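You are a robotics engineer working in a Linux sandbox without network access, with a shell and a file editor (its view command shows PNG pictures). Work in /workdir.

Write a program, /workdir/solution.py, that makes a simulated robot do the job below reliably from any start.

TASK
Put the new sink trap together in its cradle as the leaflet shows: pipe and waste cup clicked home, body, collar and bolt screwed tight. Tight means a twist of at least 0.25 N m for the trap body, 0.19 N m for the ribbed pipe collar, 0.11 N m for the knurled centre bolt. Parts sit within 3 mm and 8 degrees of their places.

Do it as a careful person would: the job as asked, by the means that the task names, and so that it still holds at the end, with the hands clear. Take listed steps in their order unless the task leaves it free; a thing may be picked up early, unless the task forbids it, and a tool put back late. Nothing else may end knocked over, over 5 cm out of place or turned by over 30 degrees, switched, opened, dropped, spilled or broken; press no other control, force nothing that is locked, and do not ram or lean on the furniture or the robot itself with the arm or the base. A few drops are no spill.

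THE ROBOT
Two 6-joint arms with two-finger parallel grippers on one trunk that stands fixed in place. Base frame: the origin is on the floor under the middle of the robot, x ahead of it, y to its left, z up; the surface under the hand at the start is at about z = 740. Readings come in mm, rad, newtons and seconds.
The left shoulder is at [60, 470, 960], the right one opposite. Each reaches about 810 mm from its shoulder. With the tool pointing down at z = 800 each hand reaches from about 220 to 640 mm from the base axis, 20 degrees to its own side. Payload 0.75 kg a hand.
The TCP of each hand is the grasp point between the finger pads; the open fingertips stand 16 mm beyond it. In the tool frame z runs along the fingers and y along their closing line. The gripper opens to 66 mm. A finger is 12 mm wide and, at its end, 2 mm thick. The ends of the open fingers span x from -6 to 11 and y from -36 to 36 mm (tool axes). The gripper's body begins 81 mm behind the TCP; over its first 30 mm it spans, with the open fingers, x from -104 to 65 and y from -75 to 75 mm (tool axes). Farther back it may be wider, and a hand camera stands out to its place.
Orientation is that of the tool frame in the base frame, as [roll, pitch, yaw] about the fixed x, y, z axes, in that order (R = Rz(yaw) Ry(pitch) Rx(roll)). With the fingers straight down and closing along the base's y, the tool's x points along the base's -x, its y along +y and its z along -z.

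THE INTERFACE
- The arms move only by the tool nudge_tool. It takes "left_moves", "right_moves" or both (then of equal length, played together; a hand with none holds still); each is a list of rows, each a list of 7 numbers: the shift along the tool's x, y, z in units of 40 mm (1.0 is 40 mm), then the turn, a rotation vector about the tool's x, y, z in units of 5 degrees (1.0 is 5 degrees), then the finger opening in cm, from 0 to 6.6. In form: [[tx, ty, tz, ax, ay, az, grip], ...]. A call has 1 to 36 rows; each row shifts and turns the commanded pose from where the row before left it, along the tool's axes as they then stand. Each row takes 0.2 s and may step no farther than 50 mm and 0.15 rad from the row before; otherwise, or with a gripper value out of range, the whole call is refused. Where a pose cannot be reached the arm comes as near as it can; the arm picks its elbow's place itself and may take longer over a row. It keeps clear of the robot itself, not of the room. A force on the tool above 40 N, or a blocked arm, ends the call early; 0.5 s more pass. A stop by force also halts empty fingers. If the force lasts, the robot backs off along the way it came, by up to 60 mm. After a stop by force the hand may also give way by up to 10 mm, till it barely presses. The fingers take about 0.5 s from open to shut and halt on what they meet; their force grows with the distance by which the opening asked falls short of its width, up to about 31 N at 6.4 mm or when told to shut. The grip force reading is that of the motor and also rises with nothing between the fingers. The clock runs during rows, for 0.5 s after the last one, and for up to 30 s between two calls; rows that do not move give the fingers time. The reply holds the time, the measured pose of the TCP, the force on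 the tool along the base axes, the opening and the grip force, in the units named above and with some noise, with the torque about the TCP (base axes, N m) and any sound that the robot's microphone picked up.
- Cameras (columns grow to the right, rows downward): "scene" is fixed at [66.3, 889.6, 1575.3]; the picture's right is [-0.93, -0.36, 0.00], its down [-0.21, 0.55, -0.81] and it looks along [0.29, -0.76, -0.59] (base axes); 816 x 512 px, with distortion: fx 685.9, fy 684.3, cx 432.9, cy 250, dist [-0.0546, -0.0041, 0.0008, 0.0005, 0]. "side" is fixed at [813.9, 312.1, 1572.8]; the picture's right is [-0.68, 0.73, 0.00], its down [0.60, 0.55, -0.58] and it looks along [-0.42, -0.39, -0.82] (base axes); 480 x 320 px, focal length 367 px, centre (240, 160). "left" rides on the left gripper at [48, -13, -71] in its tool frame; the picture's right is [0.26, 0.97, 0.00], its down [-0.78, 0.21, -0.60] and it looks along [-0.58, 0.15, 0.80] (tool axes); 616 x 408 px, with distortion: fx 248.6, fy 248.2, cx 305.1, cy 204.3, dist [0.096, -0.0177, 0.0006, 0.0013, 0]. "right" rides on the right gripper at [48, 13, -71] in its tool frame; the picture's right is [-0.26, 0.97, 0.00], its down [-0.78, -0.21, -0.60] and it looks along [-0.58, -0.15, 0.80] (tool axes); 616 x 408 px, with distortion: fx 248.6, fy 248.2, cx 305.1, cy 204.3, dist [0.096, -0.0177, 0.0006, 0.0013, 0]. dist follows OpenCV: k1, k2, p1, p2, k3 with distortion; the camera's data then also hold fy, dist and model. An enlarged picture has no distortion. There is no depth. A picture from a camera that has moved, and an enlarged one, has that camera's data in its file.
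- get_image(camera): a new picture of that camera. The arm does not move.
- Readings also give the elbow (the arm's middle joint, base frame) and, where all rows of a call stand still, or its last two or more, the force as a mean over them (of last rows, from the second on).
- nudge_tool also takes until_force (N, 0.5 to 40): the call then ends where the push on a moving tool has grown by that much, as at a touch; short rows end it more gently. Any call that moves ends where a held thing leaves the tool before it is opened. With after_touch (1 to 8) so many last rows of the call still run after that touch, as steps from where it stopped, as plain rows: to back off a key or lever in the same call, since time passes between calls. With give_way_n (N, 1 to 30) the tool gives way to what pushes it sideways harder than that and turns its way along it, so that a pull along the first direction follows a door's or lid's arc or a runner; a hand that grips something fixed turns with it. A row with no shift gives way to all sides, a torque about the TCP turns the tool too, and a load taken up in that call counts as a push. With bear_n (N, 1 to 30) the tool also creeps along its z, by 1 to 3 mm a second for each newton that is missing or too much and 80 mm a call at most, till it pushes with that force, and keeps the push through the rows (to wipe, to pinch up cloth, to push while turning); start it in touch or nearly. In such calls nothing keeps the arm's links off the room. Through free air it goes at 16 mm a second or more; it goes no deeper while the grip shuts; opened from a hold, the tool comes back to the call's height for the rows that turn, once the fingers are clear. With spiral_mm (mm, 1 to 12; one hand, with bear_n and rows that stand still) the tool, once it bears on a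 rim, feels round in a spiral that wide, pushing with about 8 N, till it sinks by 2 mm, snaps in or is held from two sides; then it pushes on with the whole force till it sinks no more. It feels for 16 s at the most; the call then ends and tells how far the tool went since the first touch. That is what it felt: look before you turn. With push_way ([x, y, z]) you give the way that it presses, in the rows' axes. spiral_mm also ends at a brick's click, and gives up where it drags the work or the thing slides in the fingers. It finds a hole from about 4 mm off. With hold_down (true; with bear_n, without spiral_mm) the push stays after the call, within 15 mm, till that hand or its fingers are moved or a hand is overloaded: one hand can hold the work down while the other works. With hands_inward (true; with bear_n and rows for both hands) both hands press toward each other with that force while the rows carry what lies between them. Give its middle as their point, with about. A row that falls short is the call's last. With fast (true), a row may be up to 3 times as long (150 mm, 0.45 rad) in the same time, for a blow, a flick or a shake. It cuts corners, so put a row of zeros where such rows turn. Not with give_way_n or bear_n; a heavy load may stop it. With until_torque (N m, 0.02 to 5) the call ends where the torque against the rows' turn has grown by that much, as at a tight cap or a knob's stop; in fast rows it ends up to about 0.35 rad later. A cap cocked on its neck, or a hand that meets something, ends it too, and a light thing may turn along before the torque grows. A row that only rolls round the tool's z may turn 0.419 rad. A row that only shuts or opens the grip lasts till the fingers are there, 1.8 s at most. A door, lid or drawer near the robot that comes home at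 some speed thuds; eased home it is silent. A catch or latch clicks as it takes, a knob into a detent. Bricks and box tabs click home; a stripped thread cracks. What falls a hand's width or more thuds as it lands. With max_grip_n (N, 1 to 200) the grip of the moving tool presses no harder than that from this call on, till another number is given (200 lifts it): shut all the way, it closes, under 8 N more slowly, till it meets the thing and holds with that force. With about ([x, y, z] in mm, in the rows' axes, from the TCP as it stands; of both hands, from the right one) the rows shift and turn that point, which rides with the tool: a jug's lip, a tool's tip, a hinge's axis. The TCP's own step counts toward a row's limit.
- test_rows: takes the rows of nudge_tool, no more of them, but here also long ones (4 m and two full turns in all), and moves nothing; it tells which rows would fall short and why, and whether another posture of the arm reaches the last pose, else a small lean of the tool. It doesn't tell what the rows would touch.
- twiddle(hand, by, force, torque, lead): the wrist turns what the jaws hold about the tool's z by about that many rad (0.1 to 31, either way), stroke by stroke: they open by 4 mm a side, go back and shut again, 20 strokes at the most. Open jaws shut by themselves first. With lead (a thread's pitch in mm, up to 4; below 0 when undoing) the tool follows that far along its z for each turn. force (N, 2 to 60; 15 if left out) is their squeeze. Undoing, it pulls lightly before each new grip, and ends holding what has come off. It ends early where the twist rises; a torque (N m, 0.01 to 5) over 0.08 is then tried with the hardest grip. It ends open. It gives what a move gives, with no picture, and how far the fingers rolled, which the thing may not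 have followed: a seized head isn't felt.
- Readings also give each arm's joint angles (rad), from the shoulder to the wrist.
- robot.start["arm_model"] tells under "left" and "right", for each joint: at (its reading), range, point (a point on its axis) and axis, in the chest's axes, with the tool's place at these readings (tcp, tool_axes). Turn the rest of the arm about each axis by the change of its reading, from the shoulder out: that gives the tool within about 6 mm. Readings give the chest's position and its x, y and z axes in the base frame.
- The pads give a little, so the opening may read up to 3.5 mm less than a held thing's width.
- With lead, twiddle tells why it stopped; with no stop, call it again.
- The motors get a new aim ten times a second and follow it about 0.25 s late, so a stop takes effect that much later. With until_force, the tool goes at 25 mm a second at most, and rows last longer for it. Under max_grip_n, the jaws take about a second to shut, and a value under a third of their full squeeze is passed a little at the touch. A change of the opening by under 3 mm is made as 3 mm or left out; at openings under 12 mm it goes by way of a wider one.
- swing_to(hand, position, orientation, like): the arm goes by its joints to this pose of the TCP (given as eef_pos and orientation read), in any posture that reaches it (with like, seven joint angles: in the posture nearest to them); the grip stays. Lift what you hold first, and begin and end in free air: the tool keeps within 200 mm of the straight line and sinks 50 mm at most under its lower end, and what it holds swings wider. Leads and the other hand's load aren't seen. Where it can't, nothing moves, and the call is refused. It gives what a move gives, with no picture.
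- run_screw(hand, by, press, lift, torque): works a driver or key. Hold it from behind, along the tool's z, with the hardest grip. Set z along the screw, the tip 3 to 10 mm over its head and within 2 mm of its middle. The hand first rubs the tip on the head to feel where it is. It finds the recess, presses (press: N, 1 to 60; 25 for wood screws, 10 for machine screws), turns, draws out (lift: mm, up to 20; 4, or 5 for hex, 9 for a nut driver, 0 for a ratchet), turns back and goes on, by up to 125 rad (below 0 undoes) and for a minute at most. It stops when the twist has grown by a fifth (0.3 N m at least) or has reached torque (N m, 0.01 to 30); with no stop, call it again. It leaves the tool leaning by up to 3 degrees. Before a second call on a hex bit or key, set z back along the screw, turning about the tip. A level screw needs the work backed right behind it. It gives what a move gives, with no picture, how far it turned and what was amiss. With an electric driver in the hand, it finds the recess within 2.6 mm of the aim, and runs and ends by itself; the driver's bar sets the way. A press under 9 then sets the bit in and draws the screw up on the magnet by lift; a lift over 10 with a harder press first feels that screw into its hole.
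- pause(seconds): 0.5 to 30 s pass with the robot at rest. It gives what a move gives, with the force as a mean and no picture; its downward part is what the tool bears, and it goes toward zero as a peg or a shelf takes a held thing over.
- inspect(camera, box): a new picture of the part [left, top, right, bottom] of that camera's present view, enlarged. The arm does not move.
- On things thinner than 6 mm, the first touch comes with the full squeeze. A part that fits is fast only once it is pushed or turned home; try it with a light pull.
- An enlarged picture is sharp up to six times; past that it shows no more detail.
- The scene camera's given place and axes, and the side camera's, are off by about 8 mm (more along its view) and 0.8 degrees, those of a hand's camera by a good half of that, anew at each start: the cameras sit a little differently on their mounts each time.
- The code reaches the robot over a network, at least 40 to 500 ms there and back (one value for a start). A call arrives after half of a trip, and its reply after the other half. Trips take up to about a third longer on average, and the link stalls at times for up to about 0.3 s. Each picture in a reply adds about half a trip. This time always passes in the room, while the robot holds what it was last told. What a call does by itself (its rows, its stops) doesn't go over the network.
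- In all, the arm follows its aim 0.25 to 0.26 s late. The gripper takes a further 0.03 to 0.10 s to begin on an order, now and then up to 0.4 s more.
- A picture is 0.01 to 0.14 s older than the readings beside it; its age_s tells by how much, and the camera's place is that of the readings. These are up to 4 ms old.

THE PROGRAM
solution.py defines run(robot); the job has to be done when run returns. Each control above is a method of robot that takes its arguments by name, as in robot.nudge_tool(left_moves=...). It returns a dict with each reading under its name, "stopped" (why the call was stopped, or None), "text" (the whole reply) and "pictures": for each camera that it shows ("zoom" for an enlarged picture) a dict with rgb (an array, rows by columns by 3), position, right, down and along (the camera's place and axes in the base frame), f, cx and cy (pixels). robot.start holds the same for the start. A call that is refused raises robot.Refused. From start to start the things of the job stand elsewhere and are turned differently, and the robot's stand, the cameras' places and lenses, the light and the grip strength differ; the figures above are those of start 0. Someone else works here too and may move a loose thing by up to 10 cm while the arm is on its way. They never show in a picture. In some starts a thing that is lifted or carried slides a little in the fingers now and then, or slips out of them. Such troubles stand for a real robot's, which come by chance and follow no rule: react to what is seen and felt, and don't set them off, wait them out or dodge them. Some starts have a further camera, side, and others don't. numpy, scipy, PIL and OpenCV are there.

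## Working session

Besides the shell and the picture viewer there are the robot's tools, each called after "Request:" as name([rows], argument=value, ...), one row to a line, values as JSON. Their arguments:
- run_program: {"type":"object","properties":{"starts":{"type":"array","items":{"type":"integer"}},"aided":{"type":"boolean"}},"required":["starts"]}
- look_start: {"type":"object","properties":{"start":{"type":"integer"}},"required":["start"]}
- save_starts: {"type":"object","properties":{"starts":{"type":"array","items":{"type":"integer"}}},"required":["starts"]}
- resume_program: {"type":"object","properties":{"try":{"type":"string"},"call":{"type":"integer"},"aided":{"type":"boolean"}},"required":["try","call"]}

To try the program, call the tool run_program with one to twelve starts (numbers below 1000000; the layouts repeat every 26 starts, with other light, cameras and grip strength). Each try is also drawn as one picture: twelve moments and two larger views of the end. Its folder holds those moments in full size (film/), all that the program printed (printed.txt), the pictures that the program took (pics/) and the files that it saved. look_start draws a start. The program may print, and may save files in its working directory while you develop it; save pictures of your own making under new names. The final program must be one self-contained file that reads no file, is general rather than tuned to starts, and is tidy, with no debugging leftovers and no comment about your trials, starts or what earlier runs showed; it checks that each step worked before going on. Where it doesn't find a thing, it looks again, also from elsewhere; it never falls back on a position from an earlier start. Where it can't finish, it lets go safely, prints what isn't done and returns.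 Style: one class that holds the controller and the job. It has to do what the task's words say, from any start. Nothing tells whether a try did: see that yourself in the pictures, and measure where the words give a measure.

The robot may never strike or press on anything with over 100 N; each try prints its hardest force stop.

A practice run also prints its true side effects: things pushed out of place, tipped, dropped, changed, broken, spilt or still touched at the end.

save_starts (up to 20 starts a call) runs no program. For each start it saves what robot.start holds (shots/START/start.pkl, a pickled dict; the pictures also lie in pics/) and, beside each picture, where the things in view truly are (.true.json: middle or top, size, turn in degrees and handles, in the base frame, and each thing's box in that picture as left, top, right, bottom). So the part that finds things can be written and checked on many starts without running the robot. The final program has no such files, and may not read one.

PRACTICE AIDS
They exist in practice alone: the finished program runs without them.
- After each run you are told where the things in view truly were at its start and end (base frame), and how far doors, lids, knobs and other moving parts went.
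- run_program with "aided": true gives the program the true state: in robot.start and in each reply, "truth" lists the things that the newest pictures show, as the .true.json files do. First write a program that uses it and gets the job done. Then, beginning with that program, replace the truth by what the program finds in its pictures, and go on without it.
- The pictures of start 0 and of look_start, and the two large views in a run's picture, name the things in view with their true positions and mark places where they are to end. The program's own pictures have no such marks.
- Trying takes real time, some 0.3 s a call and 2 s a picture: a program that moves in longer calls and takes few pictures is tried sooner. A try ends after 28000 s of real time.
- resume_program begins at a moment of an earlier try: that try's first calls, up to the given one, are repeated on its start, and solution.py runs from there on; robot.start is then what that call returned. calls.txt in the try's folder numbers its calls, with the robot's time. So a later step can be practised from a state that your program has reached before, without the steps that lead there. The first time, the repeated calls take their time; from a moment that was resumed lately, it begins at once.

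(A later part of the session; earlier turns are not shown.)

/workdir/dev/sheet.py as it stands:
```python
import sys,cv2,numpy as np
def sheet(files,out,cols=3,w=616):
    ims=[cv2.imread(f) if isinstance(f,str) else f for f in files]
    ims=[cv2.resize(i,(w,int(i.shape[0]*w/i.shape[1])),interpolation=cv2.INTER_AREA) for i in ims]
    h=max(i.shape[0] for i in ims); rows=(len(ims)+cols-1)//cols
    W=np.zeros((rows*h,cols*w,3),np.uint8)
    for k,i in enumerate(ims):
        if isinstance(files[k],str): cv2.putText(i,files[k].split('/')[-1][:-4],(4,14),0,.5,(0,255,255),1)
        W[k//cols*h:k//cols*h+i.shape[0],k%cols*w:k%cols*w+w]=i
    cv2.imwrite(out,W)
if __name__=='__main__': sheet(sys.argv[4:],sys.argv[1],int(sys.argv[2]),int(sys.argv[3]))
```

Request:
run_program(starts=[136,153,150,138,143,147])

```text
start 136: the program ran to its end; ended at 2145 s after 1019 calls; force stops 0; side effects: none; picture: runs/070_start136/film.png
truly, at the start (base frame, mm): red bowl seal middle [400.0, 35.0, 761.0], turned -90.0 degrees; blue pipe washer middle [535.0, 55.0, 762.0], turned -90.0 degrees; black waste gasket middle [395.0, -280.0, 761.0], turned -90.0 degrees; waste flange middle [457.0, -378.0, 757.0], turned -105.0 degrees; domed stopper middle [613.0, -106.0, 761.0], turned 39.0 degrees; trap body middle [425.0, 311.0, 766.0], turned 47.0 degrees; tail pipe middle [598.0, 119.0, 797.0], turned 172.0 degrees; ribbed pipe collar middle [341.0, -94.0, 761.0], turned 21.0 degrees; waste cup middle [384.0, -208.0, 773.0], turned 91.0 degrees; knurled centre bolt middle [615.0, -240.0, 770.0], turned 1.0 degrees; trap bowl middle [525.0, -105.0, 778.0], turned -90.0 degrees; teal trap board middle [480.0, -105.0, 755.0], turned -90.0 degrees
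truly, at the end (base frame, mm): red bowl seal middle [526.0, -104.0, 792.0], turned -130.0 degrees; blue pipe washer middle [525.0, -104.0, 877.0], turned -126.0 degrees; black waste gasket middle [525.0, -105.0, 948.0], turned -137.0 degrees; waste flange middle [525.0, -106.0, 945.0], turned -153.0 degrees; domed stopper middle [525.0, -105.0, 966.0], turned 48.0 degrees; trap body middle [525.0, -119.0, 834.0], turned -92.0 degrees; tail pipe middle [525.0, -105.0, 872.0], turned 122.0 degrees; ribbed pipe collar middle [525.0, -105.0, 874.0], turned -20.0 degrees; waste cup middle [525.0, -105.0, 925.0], turned 27.0 degrees; knurled centre bolt middle [525.0, -105.0, 947.0], turned -12.0 degrees
10 done; Setback: the body is not to be found. cpu 279

start 153: the program ran to its end; ended at 1671 s after 1038 calls; force stops 0; side effects: none; picture: runs/070_start153/film.png
truly, at the start (base frame, mm): red bowl seal middle [400.0, 185.0, 761.0], turned -90.0 degrees; blue pipe washer middle [535.0, 205.0, 762.0], turned -90.0 degrees; black waste gasket middle [395.0, -130.0, 761.0], turned -90.0 degrees; waste flange middle [449.0, -206.0, 757.0], turned 174.0 degrees; domed stopper middle [581.0, -250.0, 761.0], turned 70.0 degrees; trap body middle [433.0, 379.0, 790.0], turned 127.0 degrees; tail pipe middle [532.0, 376.0, 797.0], turned -81.0 degrees; ribbed pipe collar middle [525.0, 285.0, 761.0], turned -5.0 degrees; waste cup middle [484.0, -351.0, 766.0], turned -1.0 degrees; knurled centre bolt middle [580.0, 76.0, 770.0], turned 43.0 degrees; trap bowl middle [525.0, 45.0, 778.0], turned -90.0 degrees; teal trap board middle [480.0, 45.0, 755.0], turned -90.0 degrees
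truly, at the end (base frame, mm): red bowl seal middle [524.0, 46.0, 792.0], turned -28.0 degrees; blue pipe washer middle [525.0, 45.0, 877.0], turned -131.0 degrees; black waste gasket middle [525.0, 46.0, 948.0], turned -27.0 degrees; waste flange middle [524.0, 46.0, 945.0], turned 18.0 degrees; domed stopper middle [524.0, 46.0, 966.0], turned 72.0 degrees; trap body middle [533.0, 34.0, 834.0], turned -54.0 degrees; tail pipe middle [524.0, 45.0, 872.0], turned -160.0 degrees; ribbed pipe collar middle [524.0, 45.0, 874.0], turned -53.0 degrees; waste cup middle [524.0, 45.0, 925.0], turned 118.0 degrees; knurled centre bolt middle [524.0, 45.0, 947.0], turned 86.0 degrees
10 done; Setback: the body is not in its place. Setback: the arm was stopped on its way. cpu 195

start 150: the program ran to its end; ended at 1791 s after 1017 calls; force stops 0; side effects: none; picture: runs/070_start150/film.png
truly, at the start (base frame, mm): red bowl seal middle [400.0, 185.0, 761.0], turned -90.0 degrees; blue pipe washer middle [535.0, 205.0, 762.0], turned -90.0 degrees; black waste gasket middle [395.0, -130.0, 761.0], turned -90.0 degrees; waste flange middle [427.0, -265.0, 757.0], turned 96.0 degrees; domed stopper middle [535.0, -168.0, 761.0], turned -74.0 degrees; trap body middle [331.0, 301.0, 790.0], turned -93.0 degrees; tail pipe middle [589.0, 203.0, 797.0], turned -70.0 degrees; ribbed pipe collar middle [478.0, 357.0, 761.0], turned -99.0 degrees; waste cup middle [440.0, -8.0, 773.0], turned -52.0 degrees; knurled centre bolt middle [598.0, 16.0, 770.0], turned -48.0 degrees; trap bowl middle [525.0, 45.0, 778.0], turned -90.0 degrees; teal trap board middle [480.0, 45.0, 755.0], turned -90.0 degrees
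truly, at the end (base frame, mm): red bowl seal middle [525.0, 44.0, 792.0], turned -144.0 degrees; blue pipe washer middle [525.0, 45.0, 877.0], turned -125.0 degrees; black waste gasket middle [525.0, 45.0, 948.0], turned -139.0 degrees; waste flange middle [525.0, 46.0, 945.0], turned -132.0 degrees; domed stopper middle [525.0, 45.0, 966.0], turned -104.0 degrees; trap body middle [525.0, 30.0, 834.0], turned -90.0 degrees; tail pipe middle [525.0, 45.0, 872.0], turned -93.0 degrees; ribbed pipe collar middle [525.0, 45.0, 874.0], turned -162.0 degrees; waste cup middle [525.0, 45.0, 925.0], turned -57.0 degrees; knurled centre bolt middle [525.0, 45.0, 947.0], turned -118.0 degrees
10 done; Setback: the arm was stopped on its way. cpu 164

start 138: the program ran to its end; ended at 1415 s after 878 calls; force stops 0; side effects: none; picture: runs/070_start138/film.png
truly, at the start (base frame, mm): red bowl seal middle [400.0, 185.0, 761.0], turned -90.0 degrees; blue pipe washer middle [535.0, 205.0, 762.0], turned -90.0 degrees; black waste gasket middle [395.0, -130.0, 761.0], turned -90.0 degrees; waste flange middle [507.0, -281.0, 757.0], turned 149.0 degrees; domed stopper middle [610.0, -103.0, 761.0], turned 158.0 degrees; trap body middle [346.0, 392.0, 790.0], turned 142.0 degrees; tail pipe middle [605.0, 118.0, 797.0], turned 173.0 degrees; ribbed pipe collar middle [309.0, -153.0, 760.0], turned 177.0 degrees; waste cup middle [379.0, -275.0, 773.0], turned 107.0 degrees; knurled centre bolt middle [543.0, -126.0, 770.0], turned 165.0 degrees; teal trap board middle [480.0, 45.0, 755.0], turned -90.0 degrees; trap bowl middle [525.0, 45.0, 778.0], turned -90.0 degrees
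truly, at the end (base frame, mm): red bowl seal middle [525.0, 45.0, 792.0], turned -8.0 degrees; blue pipe washer middle [525.0, 44.0, 877.0], turned -147.0 degrees; black waste gasket middle [525.0, 44.0, 948.0], turned -40.0 degrees; waste flange middle [524.0, 45.0, 945.0], turned -18.0 degrees; domed stopper middle [524.0, 45.0, 966.0], turned 158.0 degrees; trap body middle [525.0, 30.0, 834.0], turned -88.0 degrees; tail pipe middle [525.0, 45.0, 872.0], turned 167.0 degrees; ribbed pipe collar middle [525.0, 45.0, 874.0], turned 67.0 degrees; waste cup middle [525.0, 45.0, 925.0], turned 40.0 degrees; knurled centre bolt middle [525.0, 45.0, 947.0], turned 164.0 degrees
10 done; Setback: the washer is not on its way to its seat. Setback: the arm was stopped on its way. Setback: the stopper did not come up. cpu 154

start 143: the program ran to its end; ended at 1872 s after 1180 calls; force stops 0; side effects: none; picture: runs/070_start143/film.png
truly, at the start (base frame, mm): red bowl seal middle [400.0, 235.0, 761.0], turned -90.0 degrees; blue pipe washer middle [535.0, 255.0, 762.0], turned -90.0 degrees; black waste gasket middle [395.0, -80.0, 761.0], turned -90.0 degrees; waste flange middle [401.0, -256.0, 757.0], turned -127.0 degrees; domed stopper middle [600.0, -219.0, 761.0], turned -120.0 degrees; trap body middle [341.0, 374.0, 790.0], turned 27.0 degrees; tail pipe middle [604.0, 121.0, 797.0], turned 98.0 degrees; ribbed pipe collar middle [502.0, -80.0, 761.0], turned 161.0 degrees; waste cup middle [316.0, -52.0, 773.0], turned 159.0 degrees; knurled centre bolt middle [597.0, -46.0, 770.0], turned 24.0 degrees; trap bowl middle [525.0, 95.0, 778.0], turned -90.0 degrees; teal trap board middle [480.0, 95.0, 755.0], turned -90.0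 degrees
truly, at the end (base frame, mm): red bowl seal middle [525.0, 94.0, 792.0], turned -92.0 degrees; blue pipe washer middle [526.0, 94.0, 877.0], turned -119.0 degrees; black waste gasket middle [525.0, 94.0, 948.0], turned -76.0 degrees; waste flange middle [525.0, 94.0, 945.0], turned 149.0 degrees; domed stopper middle [525.0, 95.0, 966.0], turned -127.0 degrees; trap body middle [524.0, 80.0, 834.0], turned -93.0 degrees; tail pipe middle [525.0, 95.0, 872.0], turned 39.0 degrees; ribbed pipe collar middle [525.0, 95.0, 874.0], turned 48.0 degrees; waste cup middle [525.0, 95.0, 925.0], turned 165.0 degrees; knurled centre bolt middle [525.0, 95.0, 947.0], turned -41.0 degrees
10 done; Setback: the seal is not on its way to its seat. Setback: the seal is not on its way to its seat. Setback: the fingers did not close on the collar. Setback: the fingers did not close on the collar. Setback: the fingers did not close on the collar. Setback: the fingers did not close on the collar. Setback: the fingers did not close on the collar. Setback: the fingers did not close on the collar. Setback: the fingers did not close on the collar. cpu 203

start 147: the program ran to its end; ended at 1555 s after 861 calls; force stops 0; side effects: none; picture: runs/070_start147/film.png
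truly, at the start (base frame, mm): red bowl seal middle [350.0, -15.0, 761.0], turned -90.0 degrees; blue pipe washer middle [485.0, 5.0, 762.0], turned -90.0 degrees; black waste gasket middle [345.0, -330.0, 761.0], turned -90.0 degrees; waste flange middle [391.0, -536.0, 751.0], turned -40.0 degrees; domed stopper middle [516.0, -331.0, 761.0], turned 34.0 degrees; trap body middle [434.0, 182.0, 790.0], turned 9.0 degrees; tail pipe middle [554.0, -33.0, 797.0], turned -23.0 degrees; ribbed pipe collar middle [386.0, -94.0, 761.0], turned 176.0 degrees; waste cup middle [284.0, 79.0, 773.0], turned -78.0 degrees; knurled centre bolt middle [557.0, -102.0, 770.0], turned -109.0 degrees; trap bowl middle [475.0, -155.0, 778.0], turned -90.0 degrees; teal trap board middle [430.0, -155.0, 755.0], turned -90.0 degrees; leaflet middle [716.0, -167.0, 873.0], turned -92.0 degrees
truly, at the end (base frame, mm): red bowl seal middle [474.0, -155.0, 792.0], turned -138.0 degrees; blue pipe washer middle [475.0, -155.0, 877.0], turned -92.0 degrees; black waste gasket middle [475.0, -155.0, 948.0], turned -149.0 degrees; waste flange middle [474.0, -155.0, 945.0], turned 70.0 degrees; domed stopper middle [475.0, -155.0, 966.0], turned 55.0 degrees; trap body middle [474.0, -170.0, 834.0], turned -92.0 degrees; tail pipe middle [475.0, -155.0, 872.0], turned -30.0 degrees; ribbed pipe collar middle [475.0, -155.0, 874.0], turned -165.0 degrees; waste cup middle [475.0, -155.0, 925.0], turned -116.0 degrees; knurled centre bolt middle [475.0, -155.0, 947.0], turned -159.0 degrees; teal trap board middle [430.0, -155.0, 755.0], turned -90.0 degrees; trap bowl middle [475.0, -155.0, 778.0], turned -92.0 degrees
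10 done;  cpu 127
```

```bash
cd /workdir && sed -n '/===== body/,/===== pipe/p' runs/070_start153/log.txt | cut -c1-170 | grep -v "see trap" | grep -v "settle"
```

```text
  63   162 ===== body
  63   162 plan body (False,) {} left 2.7 t25
  65   170   see body left 0.45 n409 st0.3 at [-82.3 322.7  -0.9] tilt [-0.4  0.2] yaw 89.7 #56
  67   172   see body left 0.47 n410 st4.5 at [-82.2 322.9  -0.7] tilt [-0.3 -0.1] yaw 90.0 #57
  70   177   shut left body gap 39.9 gf 29 F [0.5, -1.0, 9.1] Tz 0.01 tcp [-83.1 324.3  79.2]
  72   178   see body left 0.55 n371 st0.7 at [-81.7 323.7  29.1] tilt [-0.5  0.1] yaw 90.3 #58
  76   190   MISS trap left 0.00 n0 st0.0 at [-0.1 -0.4 -0. ] tilt [-0.1  0. ] yaw 0.5 #59
  76   190   MISS trap left 0.00 n0 st0.0 at [-0.1 -0.4 -0. ] tilt [-0.1  0. ] yaw 0.5 #60
  76   190   see body left 0.54 n367 st0.9 at [-3.5  1.1 76.9] tilt [ 0.2 -0.7] yaw -82.0 #61
  77   190   see body right 0.46 n371 st2.2 at [-2.9  0.6 76.9] tilt [-0.  -0.7] yaw -80.0 #63
  79   193   see body right 0.44 n370 st1.7 at [-0.2 -1.2 64.9] tilt [ 0.1 -0.1] yaw -81.3 #65
  88   201   lower gate 3.0: 1.3/11.9 0.6/11.3 0.7/5.6 0.5/6.0 0.8/3.6 0.9/2.6 1.0/1.8 0.4/1.8 0.5/1.0 -> 0.7/0.1 F [-5.2, 4.3, -0.4] gap 39.9
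  89   201   see body right 0.41 n370 st1.2 at [ 0.5 -1.2 53.4] tilt [0.3 0.5] yaw -81.3 #67
  89   201   lower gate 99.0:  -> 1.8/0.5 F [-5.2, 4.3, -0.4] gap 39.9
  89   201   open left body at [ 0.5 -1.2 53.4] gap 39.9 gf 28 F [-5.2, 4.3, -0.4] Tz 0.01 tcp [  1.3  -1.4 132.3]
  94   206   MISS trap left 0.00 n0 st0.0 at [ 0.3  0.3 -0.1] tilt [0.2 0.1] yaw 0.5 #69
  94   206   MISS trap left 0.00 n0 st0.0 at [ 0.3  0.3 -0.1] tilt [0.2 0.1] yaw 0.5 #70
  94   206   see body right 0.42 n393 st1.4 at [ 0.3 -1.7 53.1] tilt [-0.1  0.2] yaw -74.9 #71
  94   206   see body left 0.42 n402 st1.1 at [ 0.4 -1.6 52.9] tilt [-0.3  0.4] yaw -74.8 #72
  94   206   sweep left -6.8 14 t35 az7
  94   206   sweep right -4.9 10 t50 az82
  97   216   MISS trap left 0.00 n0 st0.0 at [ 0.3  0.3 -0.1] tilt [0.2 0.1] yaw 0.5 #73
  97   216   MISS trap left 0.00 n0 st0.0 at [ 0.3  0.3 -0.1] tilt [0.2 0.1] yaw 0.5 #74
  97   216   see body left 0.40 n307 st2.7 at [ 0.4 -1.4 52.9] tilt [-0.2  0.3] yaw -74.8 #75
 102   224   shut left body gap 39.9 gf 29 F [-2.0, 3.8, -0.3] Tz -0.06 tcp [ -1.3  -1.4 133.2]
 104   228   stroke body 97 z 52.2 yaw -173 gap 39.7 6 idle 0.07 False
 110   241   stroke body 97 z 51.4 yaw 89 gap 39.9 8 idle 0.07 False
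 114   246   see body right 0.65 n250 st0.7 at [-0.1 -1.7 51.4] tilt [-0.   0.3] yaw 89.4 #77
 117   253   stroke body 97 z 50.7 yaw -8 gap 39.9 9 idle 0.07 False
 123   266   stroke body 97 z 49.9 yaw -106 gap 39.7 5 idle 0.07 False
 129   278   stroke body 97 z 49.1 yaw 156 gap 39.7 7 idle 0.07 False
 133   284   see body right 0.58 n302 st2.4 at [-0.5 -1.8 49.1] tilt [-0.1  0.2] yaw 151.9 #79
 136   291   stroke body 97 z 48.4 yaw 54 gap 40.1 9 idle 0.07 False
 142   303   stroke body 97 z 47.6 yaw -44 gap 39.9 9 idle 0.07 False
 148   316   stroke body 97 z 46.8 yaw -142 gap 39.7 12 idle 0.08 False
 152   321   see body right 0.40 n389 st0.8 at [-0.4 -2.1 46.7] tilt [0.  0.1] yaw -139.3 #81
 155   328   stroke body 97 z 46.0 yaw 123 gap 39.9 5 idle 0.07 False
 161   340   stroke body 97 z 45.2 yaw 25 gap 39.9 7 idle 0.07 False
 179   362   stroke body 97 z 44.4 yaw -73 gap 39.7 8 8 11 8 5 7 2 3 7 7 10 8 10 idle 0.07 False
 183   368   see body right 0.49 n393 st12.3 at [-0.3 -2.4 44.7] tilt [-0.1  0.3] yaw -61.3 #83
 190   375   stroke body 97 z 44.6 yaw -82 gap 40.1 4 16 23 38 41 idle 0.07 True
 195   380   MISS trap left 0.00 n0 st0.0 at [ 0.1  0.7 -0.1] tilt [ 0.1 -0.4] yaw 0.5 #85
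 195   380   MISS trap left 0.00 n0 st0.0 at [ 0.1  0.7 -0.1] tilt [ 0.1 -0.4] yaw 0.5 #86
 195   380   see body right 0.57 n529 st13.4 at [-0.4 -2.2 44.2] tilt [0.  0.5] yaw -56.6 #87
 195   380   see body left 0.45 n345 st1.5 at [-0.4 -2.1 44.2] tilt [-0.   0.3] yaw -56.5 #88
 195   380 join body [44.37  2.56  0.01]
Setback: the body is not in its place.
 195   380 RECOVER body
 199   395   MISS trap right 0.43 n148 st0.9 at [-0.3  0.4 -0.1] tilt [ 0.2 -0.3] yaw 0.5 #90
 199   395   MISS trap right 0.43 n150 st0.5 at [-0.3  0.4 -0.1] tilt [ 0.2 -0.3] yaw 0.5 #91
 199   395   see body left 0.67 n400 st2.6 at [-0.6  0.8 43.8] tilt [ 0.9 -1.9] yaw -56.5 #92
 199   395   see body right 0.60 n529 st15.2 at [-0.5  0.2 43.9] tilt [ 0.  -1.1] yaw -53.1 #93
 199   395 ===== body
 199   395   sweep left -6.8 14 t35 az7
 199   395   sweep right -5.1 10 t50 az82
 204   421   MISS trap left 0.00 n0 st0.0 at [-0.4  0.2  0. ] tilt [ 0.1 -0.4] yaw 0.5 #94
 204   421   MISS trap left 0.00 n0 st0.0 at [-0.4  0.2  0. ] tilt [ 0.1 -0.4] yaw 0.5 #95
 204   421   see body left 0.52 n354 st8.4 at [-0.4 -0.1 43.9] tilt [-0.2 -0.8] yaw -53.0 #96
 207   426   shut left body gap 39.9 gf 29 F [-2.3, 2.6, 3.3] Tz -0.03 tcp [  0.4  -0.8 124.1]
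 210   429   stroke body 97 z 43.9 yaw -59 gap 39.7 52 56 idle 0.07 True
 215   433   MISS trap left 0.00 n0 st0.0 at [-0.1  0.3  0.1] tilt [-0.  -0.4] yaw 0.5 #98
 215   433   MISS trap left 0.00 n0 st0.0 at [-0.1  0.3  0.1] tilt [-0.  -0.4] yaw 0.5 #99
 215   433   see body right 0.61 n528 st0.0 at [-0.4 -0.1 43.7] tilt [-0.3 -0.7] yaw -54.1 #100
 215   433   see body left 0.50 n348 st1.4 at [-0.2  0.1 43.7] tilt [-0.4 -0.5] yaw -54.2 #101
 215   433 join body [43.58  0.06  0.01]
 215   433 ===== pipe
```

```bash
cd /workdir && sed -n '/===== collar/,/join collar/p' runs/070_start143/log.txt | cut -c1-150 | grep -v "see trap" | head -60
```

```text
 396   586 ===== collar
 396   586 plan collar (False,) {} right 3.8 t50
 398   591   see collar right 0.87 n232 st2.6 at [ -24.9 -176.6    1.5] tilt [-0.2  0. ]  #162
 400   593   see collar right 0.84 n246 st1.1 at [ -24.8 -176.5    1.5] tilt [-0.2  0. ]  #163
 401   595   settle True  [-1.   0.3  0.6] 0.3deg
 402   596   shut right collar gap 50.7 gf 26 F [-0.6, -1.9, 0.5] Tz 0.03 tcp [ -25.7 -179.2   22.7]
 404   598   see collar right 0.70 n220 st0.9 at [ -25.9 -175.6   29.2] tilt [-0.2  0. ]  #164
 408   618   see collar right 0.60 n218 st0.0 at [ -1.4  -4.7 192. ] tilt [0.1 0.1]  #166
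 409   618   see collar left 0.80 n158 st2.7 at [ -1.2  -4.6 192.1] tilt [-0.1  0.1]  #168
 411   620   see collar left 0.78 n160 st0.9 at [ -1.4  -1.2 179.4] tilt [-0.4 -0. ]  #170
 420   628   lower gate 6.0: 0.5/16.2 0.9/10.5 0.8/10.2 1.1/6.0 1.4/4.3 1.0/4.3 0.9/2.5 0.6/1.7 0.8/1.2 -> 1.1/-3.2 F [1.8, 3.5, 0.4] gap 50.7
 421   628   see collar left 0.79 n179 st0.4 at [ -2.3  -2.3 159.9] tilt [-0.2  0.3]  #172
 429   635   lower gate 99.0: 1.3/19.6 0.5/19.1 0.2/16.1 0.7/10.1 0.9/6.4 1.2/1.0 1.4/1.1 1.1/0.9 -> 0.4/0.0 F [-3.9, -4.0, -1.7] gap 50.7
 429   635   open right collar at [ -1.   -1.8 140.3] gap 50.7 gf 26 F [-3.9, -4.0, -1.7] Tz -0.03 tcp [ -3.3  -5.4 161.8]
 434   639   MISS trap right 0.34 n137 st0.8 at [-1.  -1.1  0.2] tilt [-0.2 -0.2] yaw 0.7 #174
 434   639   MISS trap right 0.35 n136 st0.4 at [-1.  -1.1  0.2] tilt [-0.2 -0.2] yaw 0.7 #175
 434   639   see collar left 0.83 n223 st0.0 at [ -5.2  -2.7 147.6] tilt [16.3 15.7]  #176
 434   639   see collar right 0.52 n122 st2.2 at [ -5.   -3.1 147.6] tilt [16.4 15.6]  #177
 434   639   sweep left -6.5 14 t30 az7
 434   639   sweep right -3.7 8 t55 az75
 438   662   see collar left 0.80 n196 st6.0 at [ -4.7  -3.4 147.6] tilt [16.4 15.6]  #179
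 441   666   settle True 1.5/-4.6 0.5/-2.7 [-0.2 -0.8 -0.4] 1.1deg
 442   668   shut left collar gap 53.4 gf 26 F [-2.2, 1.2, -0.3] Tz 0.04 tcp [ -3.   -2.  169.2]
Setback: the fingers did not close on the collar.
 445   672 RECOVER collar
 449   683   see collar left 0.86 n229 st0.0 at [ -4.9  -2.1 147.9] tilt [16.4 15.6]  #182
 449   683   see collar right 0.72 n174 st8.4 at [ -4.4  -3.1 147.6] tilt [16.3 15.6]  #183
 449   683 ===== collar
 449   683   sweep left -6.5 14 t30 az7
 449   683   sweep right -3.6 8 t55 az75
 453   706   see collar left 0.79 n196 st1.4 at [ -4.4  -3.1 147.7] tilt [16.4 15.6]  #185
 456   710   settle True 2.5/-9.3 0.5/-3.3 [ 0.3 -0.9 -0.7] 1.2deg
 457   712   shut left collar gap 53.8 gf 26 F [-4.1, 4.8, 0.1] Tz -0.04 tcp [ -2.2  -1.7 168.8]
Setback: the fingers did not close on the collar.
 460   716 RECOVER collar
 464   727   see collar left 0.86 n225 st4.0 at [ -4.6  -3.1 147.7] tilt [16.3 14.9]  #188
 464   727   see collar right 0.79 n174 st2.3 at [ -4.4  -3.4 147.6] tilt [16.2 14.8]  #189
 464   727 ===== collar
 464   727   sweep left -6.5 14 t30 az7
 464   727   sweep right -3.7 8 t55 az75
 468   750   see collar left 0.78 n196 st1.6 at [ -4.5  -3.4 147.7] tilt [16.2 14.7]  #191
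 473   756   settle True 2.4/-8.0 1.7/-6.5 1.3/-5.6 0.8/-2.8 [-0.2  0.4 -0.8] 1.3deg
 474   758   shut left collar gap 53.4 gf 26 F [-3.5, 4.3, 0.2] Tz -0.03 tcp [ -2.7  -0.6 168.4]
Setback: the fingers did not close on the collar.
 477   762 RECOVER collar
 481   773   see collar left 0.85 n225 st3.3 at [ -4.7  -3.1 147.7] tilt [16.1 14.7]  #194
 481   773   see collar right 0.80 n174 st1.8 at [ -4.5  -3.4 147.7] tilt [16.1 14.6]  #195
 481   773 ===== collar
 481   773   sweep left -6.5 14 t30 az7
 481   773   sweep right -3.7 8 t55 az75
 485   796   see collar left 0.80 n194 st1.0 at [ -4.5  -3.4 147.8] tilt [16.1 14.6]  #197
 488   800   settle True 1.7/-2.0 1.7/-2.6 [-0.9 -0.5  0. ] 0.9deg
 489   802   shut left collar gap 53.4 gf 26 F [-1.4, 1.9, 0.0] Tz -0.03 tcp [ -2.3  -1.  169.6]
Setback: the fingers did not close on the collar.
 492   806 RECOVER collar
 496   817   see collar left 0.86 n227 st0.0 at [ -4.9  -2.  148. ] tilt [16.4 14.9]  #200
 496   817   see collar right 0.75 n174 st6.4 at [ -4.4  -3.  147.7] tilt [16.3 14.8]  #201
 496   817 ===== collar
 496   817   sweep left -6.5 14 t30 az7
 496   817   sweep right -3.7 8 t55 az75
```

```bash
cd /workdir && sed -n '/===== collar/,/join collar/p' runs/070_start143/log.txt | cut -c1-150 | grep -v "see trap" | tail -n +78 | head -32; sed -n '/===== seal/,/join seal/p' runs/070_start143/log.txt | cut -c1-150 | grep  "lower\|open\|Setb\|see seal" | tail -n +4; grep -h "recognise body" runs/070_start1*/log.txt
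```

```text
 528   908 ===== collar
 528   908   sweep left -6.5 14 t30 az7
 528   908   sweep right -3.7 8 t55 az75
 532   931   see collar left 0.81 n195 st1.7 at [ -4.7  -2.8 148.1] tilt [18.1 11.4]  #215
 536   936   settle True 1.3/-3.4 0.4/-2.1 0.6/-2.1 [-0.3 -0.3 -0.4] 1.1deg
 537   938   shut left collar gap 52.6 gf 26 F [-1.5, 1.1, 0.3] Tz -0.01 tcp [ -2.8  -1.9 170.3]
 539   942   stroke collar 97 z 147.0 yaw -128 gap 50.7 14 idle 0.07 False
Setback: the fingers did not close on the collar.
 546   954 RECOVER collar
 550   965   see collar left 0.79 n149 st1.1 at [ -1.2  -0.5 121.9] tilt [-0.1  0.2]  #218
 550   965   see collar right 0.80 n147 st0.8 at [ -1.1  -0.7 121.8] tilt [0.  0.1]  #219
 550   965 ===== collar
 550   965   sweep left -6.5 14 t30 az7
 550   965   sweep right -3.6 8 t55 az75
 554   987   see collar left 0.68 n144 st0.4 at [ -1.2  -0.8 121.8] tilt [-0.1  0.1]  #221
 556   991   settle True 1.1/0.5 [ 0.3 -0.2 -0.6] 0.2deg
 557   992   shut left collar gap 50.3 gf 26 F [-0.6, -0.4, 6.5] Tz 0.04 tcp [ -1.6  -1.1 142.5]
 559   997   stroke collar 97 z 120.7 yaw 134 gap 50.3 11 idle 0.07 False
 565  1009   stroke collar 97 z 119.9 yaw 37 gap 51.1 6 idle 0.07 False
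 569  1014   see collar right 0.84 n95 st0.5 at [ -1.   -0.9 119.9] tilt [-0.2  0.1]  #223
 572  1021   stroke collar 97 z 118.7 yaw -60 gap 50.7 11 idle 0.07 False
 578  1033   stroke collar 97 z 117.9 yaw -158 gap 50.3 11 idle 0.09 False
 584  1045   stroke collar 97 z 117.1 yaw 105 gap 50.7 11 idle 0.11 False
 588  1051   see collar right 0.69 n90 st1.5 at [ -0.6  -1.4 117.9] tilt [-0.5  0.2]  #225
 591  1058   stroke collar 97 z 116.7 yaw 7 gap 51.1 5 idle 0.09 False
 597  1070   stroke collar 97 z 115.9 yaw -90 gap 50.3 9 idle 0.09 False
 603  1082   stroke collar 97 z 115.0 yaw 172 gap 50.7 8 idle 0.08 False
 607  1087   see collar right 0.74 n93 st1.9 at [ -1.2  -1.  115. ] tilt [-0.3  0.3]  #227
 610  1094   stroke collar 97 z 113.8 yaw 75 gap 51.1 7 idle 0.08 False
 628  1115   stroke collar 97 z 113.0 yaw -23 gap 50.3 9 8 6 5 5 0 1 7 3 7 9 6 12 idle 0.07 False
 647  1137   stroke collar 97 z 112.2 yaw -120 gap 50.3 10 9 8 8 6 4 6 5 9 7 12 13 32 31 idle 0.07 False
 651  1143   see collar right 0.75 n84 st1.4 at [ -0.8  -1.1 112.7] tilt [-0.1  0.3]  #229
  66   120   see seal left 0.85 n138 st0.1 at [-2.9 -0.6 76.8] tilt [ 0.2 -0.2]  #48
  67   120   see seal right 0.92 n165 st2.9 at [-3.5 -0.4 77.5] tilt [ 0.5 -0.1]  #50
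  69   122   see seal right 0.91 n167 st0.8 at [-2.1 -0.5 63.2] tilt [ 0.6 -0.3]  #52
  75   127   lower gate 0.0: 1.9/6.8 1.6/5.8 1.5/5.1 0.4/3.0 1.2/-0.3 0.7/-0.9 -> 0.5/-0.1 F [-5.6, 4.2, -0.7] gap 3.5
  75   127   open left seal at [ 0.2 -0.9 56.3] gap 3.5 gf 26 F [-5.6, 4.2, -0.7] Tz 0.02 tcp [-20.6 -17.2  74.7]
  80   132   see seal right 0.86 n149 st0.5 at [ 0.2 -0.8 48.9] tilt [15.7 -6.9]  #55
  80   132   see seal left 0.84 n151 st0.9 at [ 0.1 -1.1 48.9] tilt [15.8 -6.9]  #56
Setback: the seal is not on its way to its seat.
  84   142   see seal left 0.76 n140 st1.7 at [ 0.1 -1.3 49.1] tilt [15.5 -6.8]  #59
  84   142   see seal right 0.85 n157 st1.1 at [-0.  -1.  49.1] tilt [15.7 -6.8]  #60
  86   147   see seal left 0.85 n147 st0.1 at [-0.5 -1.5 49.2] tilt [15.6 -7. ]  #61
  88   149   see seal left 0.86 n139 st3.6 at [-0.4 -1.4 49.1] tilt [15.6 -7.1]  #62
  92   154   see seal left 0.87 n157 st0.5 at [ 1.  -2.3 79.8] tilt [14.8 -7.3]  #63
  96   175   see seal left 0.89 n160 st0.1 at [-2.  -2.4 80.9] tilt [0.3 0.2]  #65
  97   175   see seal right 0.92 n170 st4.3 at [-2.9 -2.4 81.4] tilt [0.3 0.3]  #67
  99   177   see seal right 0.87 n166 st0.4 at [ 0.9  0.6 62.3] tilt [-0.1  0.3]  #69
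 103   180   lower gate 0.0: 1.8/5.4 1.3/1.5 1.0/0.6 0.9/0.7 -> 0.4/0.5 F [-2.6, 3.3, -0.5] gap 2.7
 103   180   open left seal at [ 0.4 -1.3 57.4] gap 2.7 gf 26 F [-2.6, 3.3, -0.5] Tz -0.08 tcp [ -8.  -27.4  75.2]
 108   185   see seal right 0.88 n202 st0.3 at [ 0.5 -1.9 50.2] tilt [ -0.3 -20. ]  #72
 108   185   see seal left 0.80 n189 st0.6 at [ 0.4 -2.2 50.2] tilt [ -0.3 -20. ]  #73
Setback: the seal is not on its way to its seat.
 112   197   see seal left 0.71 n146 st0.9 at [ 0.3 -2.3 50.3] tilt [ -0.6 -19.8]  #76
 112   197   see seal right 0.83 n207 st1.0 at [ 0.3 -2.2 50.3] tilt [ -0.4 -20. ]  #77
 115   213   see seal left 0.83 n182 st0.3 at [ 0.3 -2.1 50.1] tilt [ -0.4 -20.1]  #78
 117   215   see seal left 0.81 n160 st2.4 at [ 0.4 -2.2 50.2] tilt [ -0.4 -20.1]  #79
 122   220   see seal left 0.84 n183 st1.8 at [ 2.7 -3.9 80.3] tilt [  3.7 -19.9]  #80
 125   230   see seal left 0.86 n183 st0.1 at [-0.5 -0.2 81.1] tilt [-0.  -0.7]  #82
 126   230   see seal right 0.93 n215 st2.5 at [-0.8  0.3 81.5] tilt [-0.  -0.7]  #84
 128   233   see seal right 0.87 n219 st1.0 at [-0.2 -2.2 62.9] tilt [ 0.  -0.1]  #86
 131   235   lower gate 0.0: 1.0/5.4 0.9/1.8 0.4/1.9 -> 0.3/-0.1 F [-0.4, 0.7, 0.5] gap 3.5
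 131   235   open left seal at [-0.4 -1.3 57.4] gap 3.5 gf 26 F [-0.4, 0.7, 0.5] Tz -0.04 tcp [17.4 19.  74.9]
 136   239   see seal right 0.85 n63 st0.6 at [-0.2  0.  39.8] tilt [ 0.1 -0.3]  #89
 136   239   see seal left 0.77 n128 st0.5 at [-0.3 -0.2 39.9] tilt [ 0.  -0.2]  #90
  32    84 recognise body False 0.16@(-190,39)T0 0.14@(-196,-13)T0 0.25@(-155,-110)T0 0.20@(-188,10)T27 0.22@(-188,12)T29 0.45@(-132,-97)T21 28
  72   221 recognise body False 0.12@(-204,53)T0 0.08@(40,32)T0 0.21@(-16,28)T0 0.19@(-189,12)T41 0.10@(43,34)T0 0.19@(-21,24)T0 27
 100   275 recognise body False 0.16@(-78,-279)T0 0.15@(-191,42)T8 0.11@(147,-41)T0 0.28@(-68,-269)T16 0.22@(-185,20)T32 0.19@(166,-53)T22 24
 181   450 recognise body True 0.24@(-191,46)T8 0.13@(-87,-280)T0 0.27@(-191,-335)T11 0.21@(-184,19)T33 0.28@(-69,-274)T26 0.11@(-169,-335)T37 17
  28    37 recognise body True 0.64@(-168,337)T0 1
  28    34 recognise body True 0.65@(-197,271)T0 1
  29    52 recognise body True 0.71@(-55,336)T0 1
  28    43 recognise body True 0.70@(-193,269)T0 1
  32    68 recognise body True 0.58@(-83,322)T0 0.17@(-34,257)T0 0.16@(-37,-396)T0 0.55@(-83,322)T0 0.22@(3,242)T36 0.21@(-47,-396)T0 28
```

```bash
cd /workdir && python dev/sheet.py /tmp/s.jpg 3 500 runs/070_start153/dbg_056.jpg runs/070_start153/dbg_058.jpg runs/070_start153/dbg_063.jpg runs/070_start153/dbg_061.jpg runs/070_start143/dbg_172.jpg runs/070_start143/dbg_176.jpg
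```

```text
(no output)
```

View /tmp/s.jpg

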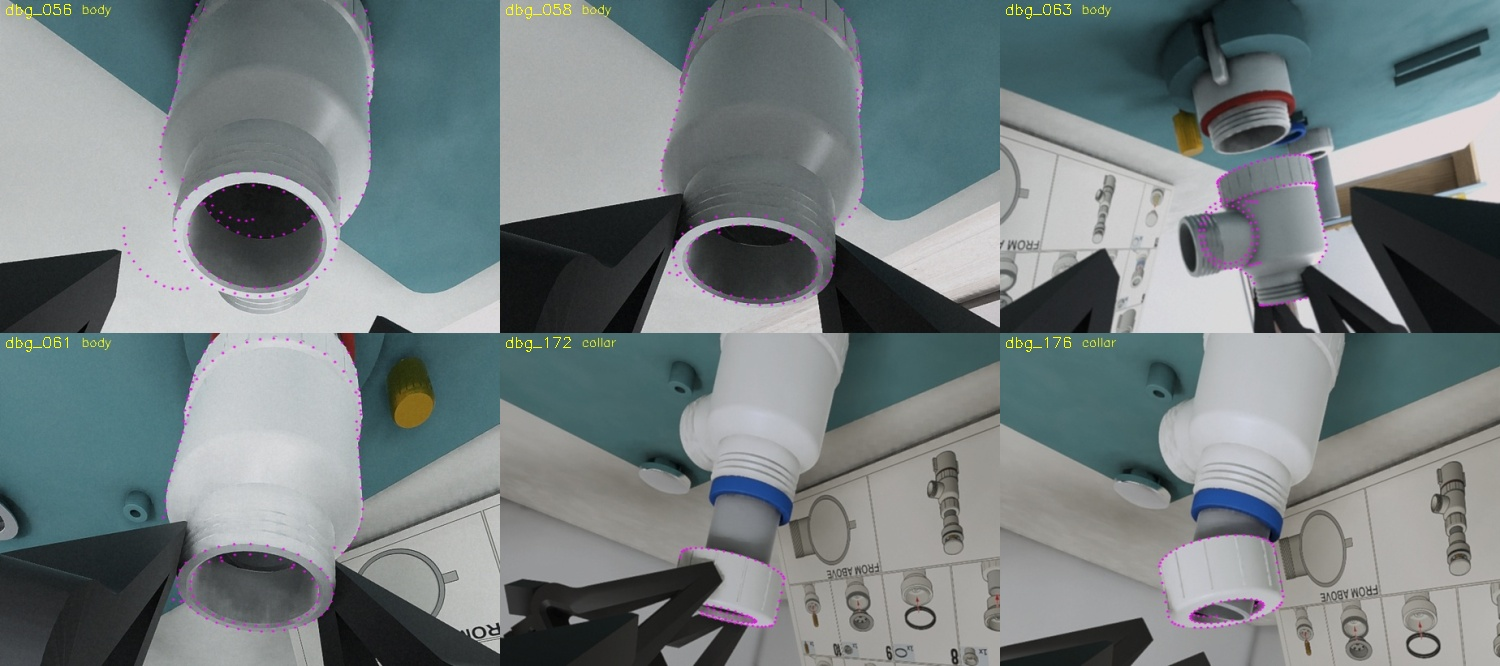

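```bash
cd /workdir && ls runs/070_start136/pics | grep png | sed -n '1,8p;30,34p' | tr '\n' ' '; ls runs/070_start136/*.pkl | head -4; grep -n "recognise" runs/070_start136/log.txt | cut -c1-90 | head -20; sed -n '/^def match/,/^def motion/p;/^def refine/,/^def fit/p' src/b_vision.py src/c_fit.py
```

```text
000_left.png 000_right.png 000_scene.png 000_side.png 003_zoom.png 005_zoom.png 006_left.png 009_zoom.png 058_zoom.png 060_zoom.png 062_zoom.png 064_left.png 066_zoom.png runs/070_start136/at_0126_seal.pkl
runs/070_start136/at_0153_body.pkl
runs/070_start136/at_0153_body_recover.pkl
runs/070_start136/at_0181_body.pkl
21:  28    49 recognise seal True 0.88@(-125,140)T0 1
25:  28    49 recognise washer True 0.79@(9,160)T0 1
26:  32    84 recognise body False 0.16@(-190,39)T0 0.14@(-196,-13)T0 0.25@(-155,-110)T0 0
28:  32    84 recognise cup True 0.74@(-141,-102)T0 1
31:  32    84 recognise pipe True 0.82@(72,224)T0 1
35:  32    84 recognise collar True 0.80@(-184,12)T0 1
38:  32    84 recognise bolt True 0.76@(90,-135)T1 1
41:  36   114 recognise gasket True 0.61@(-130,-173)T0 0.18@(-59,-279)T29 0.01@(-244,-102)
44:  40   136 recognise flange True 0.70@(-68,-273)T0 0.31@(95,-5)T6 0.27@(178,161)T0 0.70
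47:  40   136 recognise stopper True 0.76@(88,-1)T0 1
60:  72   221 recognise body False 0.12@(-204,53)T0 0.08@(40,32)T0 0.21@(-16,28)T0 0.19@(-
73: 100   275 recognise body False 0.16@(-78,-279)T0 0.15@(-191,42)T8 0.11@(147,-41)T0 0.2
132: 181   450 recognise body True 0.24@(-191,46)T8 0.13@(-87,-280)T0 0.27@(-191,-335)T11 
def match(view, edges, pixels, step):
    """The mean edge strength for each of many placings (first axis) of the edge points."""
    rgb, maps = edge_maps(view, step)
    height, width = maps.shape[1:]

    def index(at):
        at = np.rint(at / step).astype(np.int32)
        return np.clip(at[..., 1], 0, height - 1) * width + np.clip(at[..., 0], 0, width - 1)

    direction = np.rint(np.arctan2(edges.across[:, 1], edges.across[:, 0]) / (np.pi / 8)).astype(int) % 8
    strength = maps.ravel()[direction * height * width + index(pixels)]
    for colour in set(edges.colours):
        key = ('like', step, colour)
        if key not in view.cache:
            view.cache[key] = (0.15 + 0.85 * likeness(rgb, colour)).ravel()
        chosen = edges.colours == colour
        inside = pixels[:, chosen] - 1.3 * step * edges.across[chosen] * edges.contour[chosen, None]
        strength[:, chosen] *= view.cache[key][index(inside)]
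    return strength.mean(1)


def moved(at, change, about):
    return shifted(turned(at, change[3:], about), change[:3])


def freedom(shift, tilt, spin=0.0, axes=np.eye(3)):
    """Columns of one standard deviation each: shifts in mm and turns in degrees along the given axes."""
    result = np.zeros((6, 6))
    result[:3, :3] = axes * shift
    result[3:, 3:] = axes * (np.r_[np.ones(2) * tilt, spin] * DEG)
    return result


def search(solids, at, view, loose, about, others, count=3):
    """The few most promising changes of pose within the freedom, by random trials that close in on the best."""
    size = pixel_size(view, about)
    edges = outline(placed(solids, at), view, 4, others)
    if len(edges.points) < 12:
        return []
    flow = motion(view, edges, about) @ loose
    spread, mix = np.linalg.svd((flow * edges.across[..., None]).sum(1) / np.sqrt(len(flow)), full_matrices=False)[1:]
    if spread[0] < max(0.7, 0.25 / size):
        return []
    loose, flow = loose @ mix.T, (flow @ mix.T).reshape(-1, 6).astype(np.float32)
    random = np.random.default_rng(0)
    fine = 2 ** max(0, round(np.log2(0.6 / size)))
    coarse = int(np.clip(2 ** round(np.log2(max(spread[0] / 5, 1))), fine, max(fine, 2 ** int(np.log2(2.6 / size + 1)))))

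    def rate(trials, step):
        pixels = edges.pixels.astype(np.float32) + (trials.astype(np.float32) @ flow.T).reshape(len(trials), -1, 2)
        return match(view, edges, pixels, step) - 0.004 * (trials ** 2).sum(1)

    number = int(np.clip(np.prod(np.maximum(3 * spread / coarse, 1)), 200, 5000))
    trials = random.normal(size=(number, 6)) * np.where(spread > 0.4 * spread[0], 1.3, 0.9)
    trials[0] = 0
    for step, keep in ((coarse, 30), (coarse, 16), (max(fine, coarse // 2), 8), (fine, 6)):
        trials, best = trials[np.argsort(-rate(trials, step))], []
        while len(trials) and len(best) < min(keep, number // 40):
            best.append(trials[0])
            trials = trials[norm((trials - trials[0]) * spread) > step]
        jitter = random.normal(size=(len(best), 40, 6)) * np.minimum(0.7 * step / np.maximum(spread, 1e-6), 0.6)
        jitter[:, 0] = 0
        tried = np.array(best)[:, None] + jitter
        scores = rate(tried.reshape(-1, 6), step).reshape(len(best), -1)
        trials = np.take_along_axis(tried, np.argsort(-scores, 1)[:, :3, None], 1).reshape(-1, 6)
    return [loose @ trial for trial in best[:count]]


def refine(solids, at, views, loose, about, others, start, widths):
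def refine(solids, at, views, loose, about, others, start, widths):
    """Least squares on the nearest edges, within narrowing widths (mm)."""
    """Least squares on the nearest edges, within narrowing widths (mm)."""
    state = np.linalg.lstsq(loose, start, rcond=1e-6)[0]
    state = np.linalg.lstsq(loose, start, rcond=1e-6)[0]
    result = Record(pose=at, change=np.zeros(6), score=0.0, count=0, seen=0.0, spread=loose @ loose.T, strain=0.0)
    result = Record(pose=at, change=np.zeros(6), score=0.0, count=0, seen=0.0, spread=loose @ loose.T, strain=0.0)
    for width in widths:
    for width in widths:
        now = moved(at, loose @ state, about)
        now = moved(at, loose @ state, about)
        pivot = about + (loose @ state)[:3]
        pivot = about + (loose @ state)[:3]
        batches, whole = [], 0
        batches, whole = [], 0
        for view in views:
        for view in views:
            size = pixel_size(view, pivot)
            size = pixel_size(view, pivot)
            edges = outline(placed(solids, now), view, 2.5, others)
            edges = outline(placed(solids, now), view, 2.5, others)
            whole += edges.whole
            whole += edges.whole
            if len(edges.points):
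            if len(edges.points):
                step = max(0.8, 0.55 * width / size)
                step = max(0.8, 0.55 * width / size)
                strength, slope = edge_strength(view, edges, step, 6)
                strength, slope = edge_strength(view, edges, step, 6)
                left, middle, right = slope[:, :-2], slope[:, 1:-1], slope[:, 2:]
                left, middle, right = slope[:, :-2], slope[:, 1:-1], slope[:, 2:]
                peak = (middle >= left) & (middle > right)
                peak = (middle >= left) & (middle > right)
                where = np.arange(-5, 6) + np.where(peak, (left - right) / np.minimum(2 * (left - 2 * middle + right), -1e-6), 0)
                where = np.arange(-5, 6) + np.where(peak, (left - right) / np.minimum(2 * (left - 2 * middle + right), -1e-6), 0)
                weight = peak * strength[:, 1:-1]
                weight = peak * strength[:, 1:-1]
                batches.append(((motion(view, edges, pivot) * edges.across[..., None]).sum(1) @ loose / step,
                batches.append(((motion(view, edges, pivot) * edges.across[..., None]).sum(1) @ loose / step,
                                where, weight, weight * np.sqrt(middle / (slope.max(1, keepdims=True) + 1e-6))))
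                                where, weight, weight * np.sqrt(middle / (slope.max(1, keepdims=True) + 1e-6))))
        if sum(len(batch[0]) for batch in batches) < 12:
        if sum(len(batch[0]) for batch in batches) < 12:
            return result
            return result
        slopes, where, strength, weight = (np.concatenate(column) for column in zip(*batches))
        slopes, where, strength, weight = (np.concatenate(column) for column in zip(*batches))
        rows, change = np.arange(len(where)), np.zeros(6)
        rows, change = np.arange(len(where)), np.zeros(6)
        for sigma in (2.2, 1.6, 1.2, 0.9, 0.9):
        for sigma in (2.2, 1.6, 1.2, 0.9, 0.9):
            miss = where - (slopes @ change)[:, None]
            miss = where - (slopes @ change)[:, None]
            votes = weight * np.exp(-0.5 * (miss / sigma) ** 2)
            votes = weight * np.exp(-0.5 * (miss / sigma) ** 2)
            pick = votes.argmax(1)
            pick = votes.argmax(1)
            trust = np.maximum(votes[rows, pick] - 0.08, 0) * 0.27
            trust = np.maximum(votes[rows, pick] - 0.08, 0) * 0.27
            normal = slopes.T @ (slopes * trust[:, None]) + np.eye(6)
            normal = slopes.T @ (slopes * trust[:, None]) + np.eye(6)
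            change = np.linalg.solve(normal, slopes.T @ (trust * where[rows, pick]) - state)
            change = np.linalg.solve(normal, slopes.T @ (trust * where[rows, pick]) - state)
        state = state + change
        state = state + change
        support = (strength * np.exp(-0.5 * (miss / 1.0) ** 2)).max(1)
        support = (strength * np.exp(-0.5 * (miss / 1.0) ** 2)).max(1)
        result = Record(pose=moved(at, loose @ state, about), change=loose @ state, score=float(support.mean()),
        result = Record(pose=moved(at, loose @ state, about), change=loose @ state, score=float(support.mean()),
                        count=len(rows), seen=len(rows) / max(whole, 1), strain=float(state @ state),
                        count=len(rows), seen=len(rows) / max(whole, 1), strain=float(state @ state),
                        spread=loose @ np.linalg.solve(normal, loose.T))
                        spread=loose @ np.linalg.solve(normal, loose.T))
    return result
    return result




def fit(solids, at, views, loose, centre=(0, 0, 0), others=()):
def fit(solids, at, views, loose, centre=(0, 0, 0), others=()):
    """The pose near a guess at which the solids' outline best suits the views."""
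    about = carry(at, centre)
    starts = [np.zeros(6)] + search(solids, at, views[0], loose, about, others)
    rough = [refine(solids, at, views, loose, about, others, start, (0.9, 0.5)) for start in starts]
    best = max(rough, key=lambda r: r.score - 0.004 * r.strain)
    return refine(solids, at, views, loose, about, others, best.change, (0.5, 0.3, 0.2))


def attitudes(solid, low, high):
    """Poses in which a lathe rests over the origin, tilted toward all sides by between so many degrees."""
    apart = 8 / max(solid.middle[2], 30)
    axes = np.concatenate([spun(Z, np.arange(count) * 2 * np.pi / count) @ spun(Y, tilt)
                           for tilt in np.arange(low * DEG, high * DEG + 1e-6, apart)
                           for count in [1 + int(2 * np.pi * np.sin(tilt) / apart)]])
    points = outer_points([solid]) - solid.middle
    return pose(-(axes[:, 2, :3] @ points.T).min(1)[:, None] * Z, axes[:, :3, :3]) @ pose(-solid.middle)


def scan(solids, view, poses, reach):
    """For each pose, the level shift within a reach (mm) at which the solids suit a view best: (score, pose, view)."""
    found, steps = [], np.arange(-reach, reach + 1, 2.5)
    grid = np.stack(np.meshgrid(steps, steps, 0), -1).reshape(-1, 3).astype(np.float32)
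    for at in poses:
        middle = carry(at, solids[0].middle)
        size = pixel_size(view, middle)
        shifts = grid[in_picture(view, middle + grid, 10 / size)]
        if len(shifts):
            edges = outline(placed(solids, at), view, solids[0].radius / 6 / max(size, 0.6), border=-np.inf)
            flow = motion(view, edges, middle)[..., :3].reshape(-1, 3).astype(np.float32)
            pixels = edges.pixels.astype(np.float32) + (shifts @ flow.T).reshape(len(shifts), -1, 2)
            scores = match(view, edges, pixels, int(np.clip(round(2.2 / size), 1, 8)))
            found.append((scores.max(), shifted(at, shifts[scores.argmax()]), view))
    return found


def teal_board(views):
    """The pose at which the board covers the most teal in the views."""
    cell, corner = 5.0, np.array([-100, -900])
    xs, ys = np.meshgrid(np.arange(240), np.arange(360))
    places = np.stack([corner[0] + cell * xs, corner[1] + cell * ys, BOARD_Z + 0 * xs], -1)
    votes = np.zeros(xs.shape, np.float32)
    for view in views:
        rgb = sample(view.rgb, project(view, places))
        votes += in_picture(view, places) * (2 * likeness(rgb, TEAL) - likeness(rgb, WHITE) - 0.1)
    best = []
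    reach = np.stack([*np.meshgrid(*[np.arange(-90, 91) * cell] * 2), np.zeros((181, 181))], -1)
    for angle in np.arange(-30, 31, 2) * DEG:
        local = carry(spun(Z, -angle), reach)
        covered = ((local >= BOARD_LOW) & (local <= BOARD_HIGH)).all(-1).astype(np.float32)
        sums = cv2.filter2D(votes, -1, covered, borderType=cv2.BORDER_CONSTANT)
        best.append((sums.max(), angle, sums.argmax()))
    _, angle, index = max(best)
    return pose(places.reshape(-1, 3)[index], turn(angle * Z))
```

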